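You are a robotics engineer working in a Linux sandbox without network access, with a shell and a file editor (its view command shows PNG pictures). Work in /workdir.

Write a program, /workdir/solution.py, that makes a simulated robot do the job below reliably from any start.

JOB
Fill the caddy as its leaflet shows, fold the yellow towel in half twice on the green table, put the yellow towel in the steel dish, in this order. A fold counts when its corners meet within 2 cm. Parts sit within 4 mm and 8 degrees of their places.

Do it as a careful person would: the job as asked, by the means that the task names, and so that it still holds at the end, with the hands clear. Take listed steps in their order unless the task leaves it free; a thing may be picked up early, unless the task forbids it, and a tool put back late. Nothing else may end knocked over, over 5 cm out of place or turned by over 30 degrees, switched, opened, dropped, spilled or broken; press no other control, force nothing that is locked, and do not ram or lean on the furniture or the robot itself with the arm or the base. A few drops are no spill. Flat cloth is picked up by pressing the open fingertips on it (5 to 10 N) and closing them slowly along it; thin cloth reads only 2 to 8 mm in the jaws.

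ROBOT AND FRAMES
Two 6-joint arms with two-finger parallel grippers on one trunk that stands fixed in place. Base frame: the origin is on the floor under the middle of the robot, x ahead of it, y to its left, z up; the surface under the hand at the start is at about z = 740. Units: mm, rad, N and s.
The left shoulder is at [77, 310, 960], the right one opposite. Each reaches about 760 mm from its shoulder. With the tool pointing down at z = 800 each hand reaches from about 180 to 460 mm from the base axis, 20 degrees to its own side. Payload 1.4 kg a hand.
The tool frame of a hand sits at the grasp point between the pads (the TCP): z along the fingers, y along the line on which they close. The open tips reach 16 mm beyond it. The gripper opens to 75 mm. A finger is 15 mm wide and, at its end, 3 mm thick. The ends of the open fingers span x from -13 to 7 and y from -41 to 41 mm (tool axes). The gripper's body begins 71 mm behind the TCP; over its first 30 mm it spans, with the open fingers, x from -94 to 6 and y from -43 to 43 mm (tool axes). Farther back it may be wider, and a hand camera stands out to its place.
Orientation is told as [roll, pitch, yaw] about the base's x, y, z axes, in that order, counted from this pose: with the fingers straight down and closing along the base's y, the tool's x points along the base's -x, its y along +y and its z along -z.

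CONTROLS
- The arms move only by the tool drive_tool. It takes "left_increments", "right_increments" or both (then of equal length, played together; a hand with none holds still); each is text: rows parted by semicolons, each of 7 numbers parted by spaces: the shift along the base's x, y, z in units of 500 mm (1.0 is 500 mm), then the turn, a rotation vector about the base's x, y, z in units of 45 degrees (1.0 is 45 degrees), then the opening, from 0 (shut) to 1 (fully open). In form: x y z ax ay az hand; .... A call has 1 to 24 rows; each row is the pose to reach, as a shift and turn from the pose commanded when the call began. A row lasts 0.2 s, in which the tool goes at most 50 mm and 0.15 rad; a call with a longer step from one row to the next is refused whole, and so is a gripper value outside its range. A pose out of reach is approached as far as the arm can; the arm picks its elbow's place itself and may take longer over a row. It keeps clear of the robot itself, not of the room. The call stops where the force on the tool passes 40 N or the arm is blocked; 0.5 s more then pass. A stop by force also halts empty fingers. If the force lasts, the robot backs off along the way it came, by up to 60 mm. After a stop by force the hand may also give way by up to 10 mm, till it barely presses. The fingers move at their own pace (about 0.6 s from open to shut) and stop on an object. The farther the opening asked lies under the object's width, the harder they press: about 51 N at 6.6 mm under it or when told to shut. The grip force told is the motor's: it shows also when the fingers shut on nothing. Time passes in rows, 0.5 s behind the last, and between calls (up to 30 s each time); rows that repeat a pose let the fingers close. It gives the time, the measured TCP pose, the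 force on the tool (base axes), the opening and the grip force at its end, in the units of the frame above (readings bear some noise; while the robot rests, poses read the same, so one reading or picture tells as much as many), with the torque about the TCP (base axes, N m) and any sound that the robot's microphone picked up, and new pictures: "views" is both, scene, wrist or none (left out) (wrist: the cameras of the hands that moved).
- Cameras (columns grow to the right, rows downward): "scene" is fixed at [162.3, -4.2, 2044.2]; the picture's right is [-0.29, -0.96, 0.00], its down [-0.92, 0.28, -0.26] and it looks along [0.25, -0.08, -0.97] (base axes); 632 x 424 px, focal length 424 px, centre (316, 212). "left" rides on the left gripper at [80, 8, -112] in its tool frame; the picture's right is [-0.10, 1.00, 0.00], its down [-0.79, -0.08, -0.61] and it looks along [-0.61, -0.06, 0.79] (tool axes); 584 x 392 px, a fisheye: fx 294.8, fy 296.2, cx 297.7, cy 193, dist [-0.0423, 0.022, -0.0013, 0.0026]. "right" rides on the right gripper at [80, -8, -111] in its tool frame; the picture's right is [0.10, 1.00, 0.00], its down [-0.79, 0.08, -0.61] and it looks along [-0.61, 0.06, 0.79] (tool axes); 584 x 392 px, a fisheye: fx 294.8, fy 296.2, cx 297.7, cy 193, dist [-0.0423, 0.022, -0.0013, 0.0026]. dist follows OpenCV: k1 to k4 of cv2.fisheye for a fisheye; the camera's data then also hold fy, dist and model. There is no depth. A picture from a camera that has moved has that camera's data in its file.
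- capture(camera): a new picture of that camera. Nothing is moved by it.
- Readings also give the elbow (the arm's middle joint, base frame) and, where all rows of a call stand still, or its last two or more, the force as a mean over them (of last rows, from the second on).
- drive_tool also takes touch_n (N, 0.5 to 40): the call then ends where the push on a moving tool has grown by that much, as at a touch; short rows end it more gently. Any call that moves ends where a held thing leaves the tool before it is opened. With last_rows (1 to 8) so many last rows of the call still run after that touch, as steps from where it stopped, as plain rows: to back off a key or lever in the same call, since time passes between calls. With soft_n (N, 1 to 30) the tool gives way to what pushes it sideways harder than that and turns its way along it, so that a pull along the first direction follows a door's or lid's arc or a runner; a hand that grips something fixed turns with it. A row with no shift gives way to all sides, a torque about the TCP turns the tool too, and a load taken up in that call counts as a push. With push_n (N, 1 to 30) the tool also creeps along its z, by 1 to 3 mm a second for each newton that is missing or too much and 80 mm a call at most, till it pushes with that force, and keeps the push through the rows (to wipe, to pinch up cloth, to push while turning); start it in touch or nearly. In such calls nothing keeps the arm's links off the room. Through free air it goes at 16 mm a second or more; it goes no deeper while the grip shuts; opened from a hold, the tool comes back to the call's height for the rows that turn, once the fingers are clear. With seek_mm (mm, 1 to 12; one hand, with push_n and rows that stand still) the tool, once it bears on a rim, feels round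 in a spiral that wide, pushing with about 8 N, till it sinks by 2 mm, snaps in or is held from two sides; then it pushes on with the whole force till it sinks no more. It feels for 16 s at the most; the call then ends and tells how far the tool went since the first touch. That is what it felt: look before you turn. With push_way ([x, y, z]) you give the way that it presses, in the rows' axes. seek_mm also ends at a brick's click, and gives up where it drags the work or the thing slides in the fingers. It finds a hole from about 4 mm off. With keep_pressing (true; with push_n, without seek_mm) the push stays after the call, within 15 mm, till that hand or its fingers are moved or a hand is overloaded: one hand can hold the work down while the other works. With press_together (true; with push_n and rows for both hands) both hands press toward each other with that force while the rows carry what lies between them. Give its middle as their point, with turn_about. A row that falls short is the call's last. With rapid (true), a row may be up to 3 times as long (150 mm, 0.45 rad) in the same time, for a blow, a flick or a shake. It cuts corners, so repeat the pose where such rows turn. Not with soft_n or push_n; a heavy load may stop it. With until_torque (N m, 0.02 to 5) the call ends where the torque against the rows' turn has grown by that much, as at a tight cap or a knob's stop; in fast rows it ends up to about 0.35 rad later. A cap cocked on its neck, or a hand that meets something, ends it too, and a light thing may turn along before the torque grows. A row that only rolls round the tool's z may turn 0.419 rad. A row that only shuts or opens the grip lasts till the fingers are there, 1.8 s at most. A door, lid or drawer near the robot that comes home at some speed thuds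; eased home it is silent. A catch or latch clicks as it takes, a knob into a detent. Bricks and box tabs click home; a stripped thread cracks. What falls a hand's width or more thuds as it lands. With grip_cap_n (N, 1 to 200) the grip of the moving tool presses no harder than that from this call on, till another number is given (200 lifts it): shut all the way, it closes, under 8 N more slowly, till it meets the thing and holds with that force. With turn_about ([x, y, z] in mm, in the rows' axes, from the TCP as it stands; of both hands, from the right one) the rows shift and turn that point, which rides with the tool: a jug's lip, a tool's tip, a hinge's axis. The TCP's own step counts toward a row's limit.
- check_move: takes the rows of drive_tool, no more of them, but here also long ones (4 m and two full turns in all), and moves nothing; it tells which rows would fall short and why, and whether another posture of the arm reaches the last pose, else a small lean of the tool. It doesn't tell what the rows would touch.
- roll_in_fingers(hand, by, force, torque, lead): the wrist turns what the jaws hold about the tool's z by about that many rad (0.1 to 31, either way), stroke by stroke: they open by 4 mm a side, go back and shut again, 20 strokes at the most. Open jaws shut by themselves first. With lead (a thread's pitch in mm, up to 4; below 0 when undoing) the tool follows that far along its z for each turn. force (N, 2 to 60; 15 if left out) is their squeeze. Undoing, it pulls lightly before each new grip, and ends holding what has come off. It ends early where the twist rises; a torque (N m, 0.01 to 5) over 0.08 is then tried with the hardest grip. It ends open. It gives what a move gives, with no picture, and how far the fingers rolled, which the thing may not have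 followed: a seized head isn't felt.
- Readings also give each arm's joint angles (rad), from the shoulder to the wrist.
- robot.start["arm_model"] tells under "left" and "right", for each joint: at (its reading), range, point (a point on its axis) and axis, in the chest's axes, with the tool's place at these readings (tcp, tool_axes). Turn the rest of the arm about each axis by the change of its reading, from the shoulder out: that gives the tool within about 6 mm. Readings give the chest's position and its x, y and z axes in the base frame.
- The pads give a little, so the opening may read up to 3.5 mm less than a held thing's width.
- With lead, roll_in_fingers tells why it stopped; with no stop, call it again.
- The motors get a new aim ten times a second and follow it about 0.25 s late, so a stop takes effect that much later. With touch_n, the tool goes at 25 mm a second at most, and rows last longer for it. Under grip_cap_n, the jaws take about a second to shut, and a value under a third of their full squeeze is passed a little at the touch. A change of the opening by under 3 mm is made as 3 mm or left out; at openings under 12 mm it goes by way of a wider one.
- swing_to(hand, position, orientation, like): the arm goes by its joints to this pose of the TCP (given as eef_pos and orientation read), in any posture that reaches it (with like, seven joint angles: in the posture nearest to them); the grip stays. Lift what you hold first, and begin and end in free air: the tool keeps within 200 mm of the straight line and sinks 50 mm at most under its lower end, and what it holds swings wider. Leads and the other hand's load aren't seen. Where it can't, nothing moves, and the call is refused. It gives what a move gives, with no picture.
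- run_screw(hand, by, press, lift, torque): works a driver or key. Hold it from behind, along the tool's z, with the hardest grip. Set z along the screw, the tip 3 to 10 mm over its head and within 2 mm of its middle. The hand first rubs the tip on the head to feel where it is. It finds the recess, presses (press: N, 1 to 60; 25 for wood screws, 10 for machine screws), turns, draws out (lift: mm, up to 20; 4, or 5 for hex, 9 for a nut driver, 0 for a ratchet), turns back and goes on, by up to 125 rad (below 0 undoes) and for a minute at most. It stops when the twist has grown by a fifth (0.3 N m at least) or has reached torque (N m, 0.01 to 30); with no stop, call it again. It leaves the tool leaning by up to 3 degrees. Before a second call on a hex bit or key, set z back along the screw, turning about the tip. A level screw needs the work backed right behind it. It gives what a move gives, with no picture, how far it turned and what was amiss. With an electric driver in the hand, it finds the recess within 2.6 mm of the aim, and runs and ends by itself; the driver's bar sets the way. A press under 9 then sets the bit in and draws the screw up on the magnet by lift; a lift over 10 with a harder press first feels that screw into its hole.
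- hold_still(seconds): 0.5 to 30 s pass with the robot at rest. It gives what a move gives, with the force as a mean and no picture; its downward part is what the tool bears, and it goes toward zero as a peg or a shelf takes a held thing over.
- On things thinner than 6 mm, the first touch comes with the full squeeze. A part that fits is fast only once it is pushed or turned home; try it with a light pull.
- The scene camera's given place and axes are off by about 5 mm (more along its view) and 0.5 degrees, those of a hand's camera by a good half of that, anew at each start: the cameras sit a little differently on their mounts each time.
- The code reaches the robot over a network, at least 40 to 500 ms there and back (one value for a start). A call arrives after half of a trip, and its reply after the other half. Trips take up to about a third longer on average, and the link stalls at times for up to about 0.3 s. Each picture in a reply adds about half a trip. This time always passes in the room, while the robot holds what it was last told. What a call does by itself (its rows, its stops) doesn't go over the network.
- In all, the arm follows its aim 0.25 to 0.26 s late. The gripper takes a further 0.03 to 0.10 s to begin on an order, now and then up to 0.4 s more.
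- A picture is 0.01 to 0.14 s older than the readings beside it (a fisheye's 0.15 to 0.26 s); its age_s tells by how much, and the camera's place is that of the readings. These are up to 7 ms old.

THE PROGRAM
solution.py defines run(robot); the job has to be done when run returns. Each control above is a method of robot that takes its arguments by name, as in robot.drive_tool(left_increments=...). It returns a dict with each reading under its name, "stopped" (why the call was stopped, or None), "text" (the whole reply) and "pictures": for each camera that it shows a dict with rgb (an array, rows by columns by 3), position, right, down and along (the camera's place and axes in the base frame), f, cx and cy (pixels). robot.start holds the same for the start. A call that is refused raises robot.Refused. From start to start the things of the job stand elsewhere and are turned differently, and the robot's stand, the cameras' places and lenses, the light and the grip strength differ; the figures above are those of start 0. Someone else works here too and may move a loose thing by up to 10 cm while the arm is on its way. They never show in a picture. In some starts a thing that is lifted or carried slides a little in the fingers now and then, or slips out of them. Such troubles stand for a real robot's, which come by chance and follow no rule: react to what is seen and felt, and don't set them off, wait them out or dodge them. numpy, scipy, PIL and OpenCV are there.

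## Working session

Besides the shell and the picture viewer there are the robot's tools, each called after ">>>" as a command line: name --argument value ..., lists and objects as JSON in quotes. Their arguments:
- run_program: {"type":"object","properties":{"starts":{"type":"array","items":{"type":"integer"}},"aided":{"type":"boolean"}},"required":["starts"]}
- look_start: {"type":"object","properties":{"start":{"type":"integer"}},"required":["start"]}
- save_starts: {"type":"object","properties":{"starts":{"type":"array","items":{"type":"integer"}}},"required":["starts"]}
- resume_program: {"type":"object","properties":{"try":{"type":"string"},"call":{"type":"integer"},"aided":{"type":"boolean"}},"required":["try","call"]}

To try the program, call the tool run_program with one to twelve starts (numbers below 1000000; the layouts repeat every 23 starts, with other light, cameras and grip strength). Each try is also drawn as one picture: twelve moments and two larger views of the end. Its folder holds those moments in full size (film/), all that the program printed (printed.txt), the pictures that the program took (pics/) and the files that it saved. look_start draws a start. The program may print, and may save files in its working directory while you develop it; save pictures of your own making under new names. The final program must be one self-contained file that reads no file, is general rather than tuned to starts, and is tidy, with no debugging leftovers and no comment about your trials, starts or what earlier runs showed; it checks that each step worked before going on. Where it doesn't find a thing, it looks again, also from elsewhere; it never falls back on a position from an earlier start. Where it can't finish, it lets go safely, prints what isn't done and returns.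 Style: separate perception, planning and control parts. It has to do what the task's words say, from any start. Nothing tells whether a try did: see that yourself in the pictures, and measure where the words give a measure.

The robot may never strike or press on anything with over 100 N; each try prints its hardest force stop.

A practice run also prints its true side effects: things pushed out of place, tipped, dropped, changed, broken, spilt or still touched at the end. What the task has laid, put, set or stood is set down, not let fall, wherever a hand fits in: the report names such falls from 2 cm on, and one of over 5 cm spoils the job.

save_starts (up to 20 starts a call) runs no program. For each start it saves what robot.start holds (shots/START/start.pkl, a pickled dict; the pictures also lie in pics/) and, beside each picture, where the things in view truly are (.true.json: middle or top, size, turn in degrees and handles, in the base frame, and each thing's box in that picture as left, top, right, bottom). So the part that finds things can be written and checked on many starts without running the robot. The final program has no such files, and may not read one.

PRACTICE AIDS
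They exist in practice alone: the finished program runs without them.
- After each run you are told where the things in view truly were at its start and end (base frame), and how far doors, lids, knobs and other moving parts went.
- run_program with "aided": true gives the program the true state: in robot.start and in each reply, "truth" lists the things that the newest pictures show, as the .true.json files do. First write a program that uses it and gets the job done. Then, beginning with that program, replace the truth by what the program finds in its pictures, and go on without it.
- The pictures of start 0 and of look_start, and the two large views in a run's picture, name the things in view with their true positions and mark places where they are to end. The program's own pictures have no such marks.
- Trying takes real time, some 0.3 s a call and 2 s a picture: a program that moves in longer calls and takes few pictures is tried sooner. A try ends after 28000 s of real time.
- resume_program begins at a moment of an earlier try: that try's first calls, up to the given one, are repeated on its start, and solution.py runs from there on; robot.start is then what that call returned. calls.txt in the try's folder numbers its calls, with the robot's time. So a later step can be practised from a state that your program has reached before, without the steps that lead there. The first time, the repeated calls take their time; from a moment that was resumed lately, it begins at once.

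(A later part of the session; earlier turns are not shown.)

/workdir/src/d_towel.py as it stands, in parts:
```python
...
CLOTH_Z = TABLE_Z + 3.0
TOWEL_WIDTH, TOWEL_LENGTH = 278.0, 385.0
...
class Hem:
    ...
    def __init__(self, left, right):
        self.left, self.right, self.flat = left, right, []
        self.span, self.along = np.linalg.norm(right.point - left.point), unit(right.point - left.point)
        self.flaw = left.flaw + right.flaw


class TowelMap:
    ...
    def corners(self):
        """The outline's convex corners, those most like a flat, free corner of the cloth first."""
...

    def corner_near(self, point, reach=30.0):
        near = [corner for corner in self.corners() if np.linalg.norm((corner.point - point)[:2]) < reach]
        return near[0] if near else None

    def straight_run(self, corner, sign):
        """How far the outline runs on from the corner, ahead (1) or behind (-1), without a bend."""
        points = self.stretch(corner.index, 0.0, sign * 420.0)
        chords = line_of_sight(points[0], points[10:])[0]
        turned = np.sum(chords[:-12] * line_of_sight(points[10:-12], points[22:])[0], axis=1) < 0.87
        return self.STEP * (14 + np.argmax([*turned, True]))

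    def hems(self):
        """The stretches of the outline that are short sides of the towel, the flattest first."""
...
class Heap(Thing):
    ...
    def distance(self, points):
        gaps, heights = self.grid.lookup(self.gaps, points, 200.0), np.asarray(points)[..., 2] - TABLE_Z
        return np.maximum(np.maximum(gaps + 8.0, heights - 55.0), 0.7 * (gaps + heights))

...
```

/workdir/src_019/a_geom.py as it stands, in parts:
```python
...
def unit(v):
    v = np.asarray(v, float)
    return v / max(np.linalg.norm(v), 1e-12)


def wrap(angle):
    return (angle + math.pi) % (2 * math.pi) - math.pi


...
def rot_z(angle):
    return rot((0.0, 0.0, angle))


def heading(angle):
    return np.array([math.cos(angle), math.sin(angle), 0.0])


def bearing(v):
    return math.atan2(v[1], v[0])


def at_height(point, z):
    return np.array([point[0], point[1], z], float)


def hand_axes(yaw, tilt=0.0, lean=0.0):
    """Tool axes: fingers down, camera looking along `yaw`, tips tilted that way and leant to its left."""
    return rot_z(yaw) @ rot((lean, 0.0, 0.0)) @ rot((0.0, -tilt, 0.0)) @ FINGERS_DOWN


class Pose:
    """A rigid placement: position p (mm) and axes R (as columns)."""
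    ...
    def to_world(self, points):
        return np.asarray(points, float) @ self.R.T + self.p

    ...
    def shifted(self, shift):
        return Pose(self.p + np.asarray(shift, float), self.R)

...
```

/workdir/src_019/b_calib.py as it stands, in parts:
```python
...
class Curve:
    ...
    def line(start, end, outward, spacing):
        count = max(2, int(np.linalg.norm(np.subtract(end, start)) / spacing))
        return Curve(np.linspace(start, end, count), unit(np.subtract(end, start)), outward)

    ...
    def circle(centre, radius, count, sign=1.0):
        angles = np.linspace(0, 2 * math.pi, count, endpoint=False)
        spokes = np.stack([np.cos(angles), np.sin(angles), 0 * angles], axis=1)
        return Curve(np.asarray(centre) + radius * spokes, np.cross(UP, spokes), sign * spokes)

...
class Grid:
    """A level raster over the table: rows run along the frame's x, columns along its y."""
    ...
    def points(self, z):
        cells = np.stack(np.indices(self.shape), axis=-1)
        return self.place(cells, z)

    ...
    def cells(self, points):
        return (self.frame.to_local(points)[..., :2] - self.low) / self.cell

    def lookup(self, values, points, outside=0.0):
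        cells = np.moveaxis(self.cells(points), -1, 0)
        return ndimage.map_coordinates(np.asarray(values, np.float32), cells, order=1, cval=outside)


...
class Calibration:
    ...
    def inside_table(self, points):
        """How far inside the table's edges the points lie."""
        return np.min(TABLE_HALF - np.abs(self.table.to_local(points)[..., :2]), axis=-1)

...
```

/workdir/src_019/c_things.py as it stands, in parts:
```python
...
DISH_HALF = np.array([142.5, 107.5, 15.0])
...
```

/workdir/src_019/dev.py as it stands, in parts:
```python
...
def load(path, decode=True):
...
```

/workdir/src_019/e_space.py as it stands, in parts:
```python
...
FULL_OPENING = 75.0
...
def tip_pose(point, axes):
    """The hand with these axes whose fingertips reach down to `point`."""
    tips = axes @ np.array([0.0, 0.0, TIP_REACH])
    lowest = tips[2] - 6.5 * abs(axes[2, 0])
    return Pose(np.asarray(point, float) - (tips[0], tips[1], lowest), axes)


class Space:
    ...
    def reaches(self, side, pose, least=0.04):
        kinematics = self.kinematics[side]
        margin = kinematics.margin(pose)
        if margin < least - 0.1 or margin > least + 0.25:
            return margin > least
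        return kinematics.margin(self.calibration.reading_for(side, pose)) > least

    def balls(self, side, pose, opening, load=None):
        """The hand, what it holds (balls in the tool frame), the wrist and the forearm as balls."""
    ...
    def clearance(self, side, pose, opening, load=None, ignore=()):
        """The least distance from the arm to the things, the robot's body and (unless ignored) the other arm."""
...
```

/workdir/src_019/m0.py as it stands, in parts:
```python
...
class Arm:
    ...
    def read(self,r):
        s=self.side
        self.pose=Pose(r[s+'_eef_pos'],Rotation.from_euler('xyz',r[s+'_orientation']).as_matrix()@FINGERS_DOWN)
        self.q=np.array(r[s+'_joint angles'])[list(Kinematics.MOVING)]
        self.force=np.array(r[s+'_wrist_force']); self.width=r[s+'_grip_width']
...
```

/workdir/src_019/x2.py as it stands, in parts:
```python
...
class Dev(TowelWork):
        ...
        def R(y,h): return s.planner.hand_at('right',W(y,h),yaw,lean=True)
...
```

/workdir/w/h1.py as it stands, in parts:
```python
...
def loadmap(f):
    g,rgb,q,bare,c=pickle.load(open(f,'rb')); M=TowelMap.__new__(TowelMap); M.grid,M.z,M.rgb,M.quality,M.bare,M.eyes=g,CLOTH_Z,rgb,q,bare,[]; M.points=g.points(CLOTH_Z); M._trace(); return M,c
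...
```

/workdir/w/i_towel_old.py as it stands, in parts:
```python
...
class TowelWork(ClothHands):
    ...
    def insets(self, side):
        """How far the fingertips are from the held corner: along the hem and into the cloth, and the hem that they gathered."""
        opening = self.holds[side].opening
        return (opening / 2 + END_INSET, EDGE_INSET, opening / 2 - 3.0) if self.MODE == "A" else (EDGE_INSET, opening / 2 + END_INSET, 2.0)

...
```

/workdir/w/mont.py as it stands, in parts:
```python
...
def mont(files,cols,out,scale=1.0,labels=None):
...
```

```bash
cd /workdir && python - <<'EOF'
p='src/d_towel.py'; s=open(p).read()
s=s.replace("self.flaw = left.flaw + right.flaw\n","self.flaw = left.flaw + right.flaw + max(TOWEL_WIDTH - 10.0 - self.span, 0.0) / 25.0\n")
s=s.replace('''    def corner_near(self, point, reach=30.0):''','''    def tips(self):
        """The corners by how likely they are the cloth's own: in a heap, those stand out farthest."""
        return sorted(self.corners(), key=lambda corner: corner.flaw - min(np.linalg.norm(corner.point - self.middle), 165.0) / 10.0)

    def corner_near(self, point, reach=30.0):''')
open(p,'w').write(s)
EOF
cat > src/e_cloth.py <<'EOF'
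from e_transfer import *  # build: drop

# ======================================================================================
# Planning: pinching, dragging and folding cloth
# ======================================================================================
PINCH_OPENING = 40.0
EDGE_INSET, END_INSET = 16.0, 8.0
SIGHT_HEIGHT = 90.0
OUTWARD = {"left": 1.0, "right": -1.0}
# Holding a hem, the hands face each other; the right one leans back to make room.
HEM_TILTS = {"left": 0.0, "right": 0.2}
# Dragged by a corner, the bulk of the cloth follows this far behind, with the short hem at this angle to it.
TRAIL, TRAIL_ANGLE = 200.0, 0.74


def tilt_of(pose):
    """The angle between the pose's z axis and the vertical."""
    return math.acos(min(1.0, abs(pose.R[2, 2])))


def polyline(points, spacing):
    """Points along the straight lines through these, at most `spacing` apart, without the first one."""
    return np.vstack([np.linspace(start, end, 2 + int(np.linalg.norm(end - start) / spacing))[1:]
                      for start, end in zip(points[:-1], points[1:])])


def trail(path, bulk):
    """Where the bulk of the cloth is while a corner goes along the path."""
    places = []
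    for point in path:
        bulk = point + (bulk - point) * min(1.0, TRAIL / (np.linalg.norm(bulk - point) + 1e-6))
        places.append(bulk)
    return np.array(places)


class Pinch:
    """Two fingertips that stand on the cloth at a corner and close across its hem "ahead" or "behind".

    The hand looks along that hem (sense 1) or back (sense -1), with its tips tilted that way by `tilt` at least.
    """

    def __init__(self, side, corner, hem, sense=1.0, tilt=0.0, opening=PINCH_OPENING):
        self.side, self.corner, self.hem, self.sense, self.tilt, self.opening = side, corner, hem, sense, tilt, opening
        along, beside = (corner.ahead, corner.behind) if hem == "ahead" else (corner.behind, corner.ahead)
        self.inward, self.yaw = unit(beside - (beside @ along) * along), bearing(sense * along)
        self.depth = opening + END_INSET
        self.inset = EDGE_INSET + self.depth * np.clip((beside @ along) / max(beside @ self.inward, 0.1), 0.0, 0.5)
        self.inner = at_height(corner.point + self.inset * along + self.depth * self.inward, CLOTH_Z - 2.0)
        self.point = self.inner - opening / 2 * self.inward

    def anew(self, corner, opening):
        return Pinch(self.side, corner, self.hem, self.sense, self.tilt, opening)


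class Drag:
    """A corner's way over the table, as the poses of the hand that has pinched it."""

    def __init__(self, pinch, way, cost):
        self.pinch, self.way, self.cost = pinch, way, cost


class ClothPlanner:
    """Chooses where the towel is folded, and the hands' poses on it."""

    def __init__(self, space):
        self.space, self.scene = space, space.scene

    def site(self):
        """The middle of the folded towel's near side, and the least y of the caddy's middle that leaves room for it."""
        table, dish = self.scene.calibration.table.p, self.scene.things["dish"].pose
        dish_edge = dish.p[1] + np.abs(dish.R[1, :2]) @ DISH_HALF[:2]
        room = TOWEL_WIDTH / 2 + 80.0 + CADDY_HALF[0]
        farthest = table[1] + TABLE_HALF[1] - CADDY_HALF[0] - 30.0
        y = max(min(-70.0, farthest - room), dish_edge + TOWEL_WIDTH / 2 + 80.0)
        return Pose((max(305.0, table[0] - TABLE_HALF[0] + 75.0), y, CLOTH_Z), np.eye(3)), min(y + room, farthest)

    def hand_at(self, side, point, yaw, tilt=0.0, rise=0.0, lean=False, most=0.85):
        """The hand with its fingertips at the point, tilted as much more as it takes to reach there and `rise` higher.

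        Without `lean` it tilts about the line on which the fingers close, so that both tips stay level.
        None if `most` is not enough.
        """
        azimuth = self.space.kinematics[side].azimuth(point)
        for more in np.arange(0.0, most + 0.01, 0.05):
            axes = (rot(-more * heading(azimuth + math.pi / 2)) @ hand_axes(yaw, tilt) if lean
                    else hand_axes(yaw, tilt + more * np.sign(math.cos(yaw - azimuth))))
            pose = tip_pose(point, axes)
            if self.space.reaches(side, pose, 0.12) and self.space.reaches(side, pose.shifted(rise * UP), 0.08):
                return pose
        return None

    def free(self, side, pose, opening=PINCH_OPENING):
        return self.space.clearance(side, pose, opening, ignore=("towel", "arm")) > 6.0

    def pinch_hand(self, pinch):
        """The hand's pose for the pinch, or None."""
        pose = self.hand_at(pinch.side, pinch.point, pinch.yaw, pinch.tilt, 45.0, most=0.65 - pinch.tilt)
        return pose if pose is not None and self.free(pinch.side, pose, pinch.opening) else None

    def drag_way(self, pinch, path, turns):
        """The hand's poses that take the pinched corner along the path and turn it by these angles; or None."""
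        way = []
        for point, turn in zip(path, turns):
            last = len(way) == len(path) - 1
            point = at_height(point + rot_z(turn) @ (pinch.inner - pinch.corner.point), CLOTH_Z + 18.0 * (not last))
            level = self.hand_at(pinch.side, point, pinch.yaw + turn, rise=45.0, most=0.7) if last else None
            way.append(level or self.hand_at(pinch.side, point, pinch.yaw + turn, rise=45.0, lean=True, most=0.7))
            if way[-1] is None or not self.free(pinch.side, way[-1]):
                return None
        return way

    def drag(self, side, corner, hem, path, inwards):
        """The best drag of the corner along the path, with the cloth about toward `inwards` from it; or None.

        A pinch across `hem` is preferred, which leaves the cloth flatter when that hem is pulled.
        """
        turns = np.unwrap([0.0] + [bearing(inward) - bearing(corner.inward) for inward in inwards])[1:]
        shares = np.arange(1, len(path) + 1) / len(path)
        drags = []
        for across, sense in itertools.product(("ahead", "behind"), (1.0, -1.0)):
            pinch = Pinch(side, corner, across, sense)
            first = self.pinch_hand(pinch)
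            for slack in (0.0, 0.3, -0.3, 0.6, -0.6, 0.9, -0.9) if first is not None else ():
                way = self.drag_way(pinch, path, turns * np.minimum(3.0 * shares, 1.0) + slack * shares)
                if way is not None:
                    cost = abs(slack) + 2.0 * tilt_of(first) + tilt_of(way[-1]) + 3.0 * abs(way[-1].R[2, 1])
                    drags.append(Drag(pinch, way, cost + 0.7 * (across != hem)))
                    break
        return min(drags, key=lambda drag: drag.cost, default=None)

    def room(self, points):
        """The distance of each point on the table from its edges and from the things on it."""
        gaps = [thing.distance(points + 5.0 * UP) for name, thing in self.scene.things.items()
                if name != "towel" and name not in self.scene.seated]
        return np.min([*gaps, self.scene.calibration.inside_table(points)], axis=0)

    def stretch(self, towel, corner):
        """The best drag that draws the corner out of the heap, so that its short hem straightens; or None."""
        hem, sign = ("ahead", -1.0) if towel.straight_run(corner, -1.0) > TOWEL_WIDTH + 20.0 else ("behind", 1.0)
        along = unit(getattr(corner, hem) + rot_z(0.8 * sign) @ unit(towel.middle - corner.point))
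        anchor = corner.point + 160.0 * along
        choices = []
        for turn, length in itertools.product(np.arange(-0.9, 1.51, 0.15), (130.0, 160.0, 190.0, 220.0, 250.0)):
            end = corner.point - length * (rot_z(sign * turn) @ along)
            span, back = np.linalg.norm(end - anchor), unit(anchor - end)
            room = self.room(np.linspace(end, end + min(span, TOWEL_WIDTH) * back, 12)).min()
            reach = min(np.linalg.norm((end - kinematics.base)[:2]) for kinematics in self.space.kinematics.values())
            merit = min(span, 350.0) + 1.5 * min(room, 45.0) - 25.0 * abs(turn - 0.4) - 0.4 * max(reach - 580.0, 0.0)
            merit -= max(300.0 - (end + TOWEL_WIDTH * back)[0], 0.0) + 0.02 * length
            if room > 5.0 and reach < 670.0 and span > 300.0:
                choices.append((merit, end, rot_z(-sign * math.pi / 4) @ back))
        for side in SIDES[::-1]:
            for merit, end, inward in sorted(choices, key=lambda choice: -choice[0])[:12]:
                path = polyline([corner.point, end], 60.0)
                drag = self.drag(side, corner, hem, path, [inward] * len(path))
                if drag is not None:
                    return drag
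        return None

    def align(self, towel, hem, site):
        """The drag that should leave the hem nearest to where both hands can take it; or None."""
        vias = Grid((280.0, site.p[1] - 360.0), (640.0, site.p[1] + 280.0), 70.0).points(CLOTH_Z).reshape(-1, 3)
        choices = []
        for end, ahead, via in itertools.product(hem.flat, (15.0, 70.0), [None, *vias[self.room(vias) > 50.0]]):
            corner, goal = getattr(hem, end), site.to_world((ahead, OUTWARD[end] * TOWEL_WIDTH / 2 - 12.0, 0.0))
            path = polyline([corner.point, goal] if via is None else [corner.point, via, goal], 50.0)
            bulk = trail(path, towel.middle)
            spans = np.linalg.norm(bulk - path, axis=1)
            askew = wrap(bearing(bulk[-1] - goal) + OUTWARD[end] * (math.pi / 2 - TRAIL_ANGLE))
            cost = 100.0 * abs(askew) + 1.5 * max(150.0 - spans.min(), 0.0) + TRAIL - spans[-1] + 1.5 * len(path)
            cost += max(120.0 - self.room(bulk[1:]).min(initial=120.0), 0.0) + 0.1 * ahead
            cost += 0.2 * max(path[:, 0].max() - 520.0, 0.0) + 3.0 * max(40.0 - self.room(path).min(), 0.0)
            if np.linalg.norm(bulk[-1] - towel.middle) > 25.0:
                choices.append((cost, corner, "ahead" if end == "left" else "behind", path, bulk - path))
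        for cost, *choice in sorted(choices, key=lambda choice: choice[0])[:15]:
            drags = list(filter(None, (self.drag(side, *choice) for side in SIDES)))
            if drags:
                drag = min(drags, key=lambda drag: drag.cost)
                drag.cost = cost + 20.0 * drag.cost
                return drag
        return None

    def haul(self, towel, site):
        """The hand that takes the heap by its middle and slides it to a handier place, with its two poses; or None."""
        goal = site.to_world((60.0, -10.0, 0.0))
        if np.linalg.norm(goal - towel.middle) < 50.0:
            return None
        for side in SIDES[::-1]:
            yaw = self.space.kinematics[side].azimuth(towel.middle)
            first = self.hand_at(side, towel.middle + 4.0 * UP, yaw, rise=70.0)
            last = first and self.hand_at(side, goal + 4.0 * UP, yaw, tilt_of(first), 70.0)
            if last and self.free(side, first, FULL_OPENING) and self.free(side, last, FULL_OPENING):
                return side, first, last
        return None

    def hem_pinches(self, hem):
        """The pinches with which both hands take the hem, and the left hand's step that straightens it; or None."""
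        pinches = [Pinch("left", hem.left, "ahead", tilt=HEM_TILTS["left"]),
                   Pinch("right", hem.right, "behind", tilt=HEM_TILTS["right"])]
        left, right = map(self.pinch_hand, pinches)
        if hem.along[1] > -0.78 or left is None or right is None:
            return None
        step = -max(TOWEL_WIDTH - hem.span, 0.0) * hem.along
        left = left.shifted(step + 15.0 * UP + PINCH_OPENING / 2 * pinches[0].inward)
        gap = self.space.gap(self.space.balls("left", left, 0.0), self.space.balls("right", right, PINCH_OPENING))
        return (*pinches, step) if gap > 25.0 and self.free("left", left) and self.space.reaches("left", left) else None

    def hem_hands(self, line, insets, ahead, height, lean=True):
        """The hands that hold the hem stretched, `ahead` of this line on the table and `height` above it; or None."""
        hands = {}
        for side in SIDES:
            point = line.to_world((ahead, OUTWARD[side] * (TOWEL_WIDTH / 2 - insets[side] - 1.5), height))
            yaw = bearing(-OUTWARD[side] * line.R[:, 1])
            hands[side] = self.hand_at(side, point, yaw, HEM_TILTS[side], 0.0 if lean else 45.0, lean, 1.1)
        return None if None in hands.values() else hands
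EOF
cat > w/h2.py <<'EOF'
import sys,glob,time; sys.path.insert(0,'/workdir/w'); sys.path.insert(0,'/workdir/src')
from x2 import *; from h1 import loadmap; from mont import mont
np.set_printoptions(precision=0,suppress=True); ims=[];lab=[]
for r in sorted(glob.glob(f'/workdir/runs/{sys.argv[1]}*')):
    if not os.path.exists(r+'/state_caddy.pkl'): continue
    op=pickle.load(open(r+'/state_caddy.pkl','rb'))[0]; C=ClothPlanner(op.space); site,_=C.site()
    for i,f in enumerate(sorted(glob.glob(r+'/map_*.pkl'))):
        M,c=loadmap(f); t=time.time(); H=M.hems()
        if not glob.glob(r+'/top_'+f[-7:-4]+'_hems*') or not(i==0 or H) or (len(sys.argv)>2 and i>int(sys.argv[2])): continue
        if any(C.hem_pinches(h) for h in H if len(h.flat)==2): continue
        d=C.align(M,H[0],site) if H else C.stretch(M,M.tips()[0])
        g=Grid((150,-620),(760,330),3.); P=g.points(CLOTH_Z); im=np.full(g.shape+(3,),90,np.uint8); im[C.room(P)<0]=30
        m=M.grid.lookup(M.mask,P)>.5; im[m]=np.stack([M.grid.lookup(np.nan_to_num(M.rgb[...,k]),P) for k in (2,1,0)],-1)[m]
        px=lambda q:tuple(int(x) for x in g.cells(q)[::-1])
        if d:
            pts=[d.pinch.point]+[w.to_world(19*UP) for w in d.way]
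            cv2.polylines(im,[np.array([px(q) for q in pts])],False,(0,0,255) if d.pinch.side=='right' else (255,100,0))
        for y in(-139,139): cv2.circle(im,px(site.to_world((0,y,0))),2,(0,255,0),-1)
        ims.append(im[::-1,::-1].copy()); lab.append(f"{r.split('start')[1]} {f[-7:-4]} "+(f'{d.cost:.1f} {d.pinch.hem[0]}{d.pinch.sense:.0f} t{tilt_of(d.way[-1]):.1f}' if d else 'None')+f' {time.time()-t:.0f}s')
mont(ims,6,'/workdir/w/a.png',labels=lab)
EOF
cd /tmp/rp && time python /workdir/w/h2.py 019
```

```text
real	0m12.412s
user	0m11.996s
sys	0m0.259s
```

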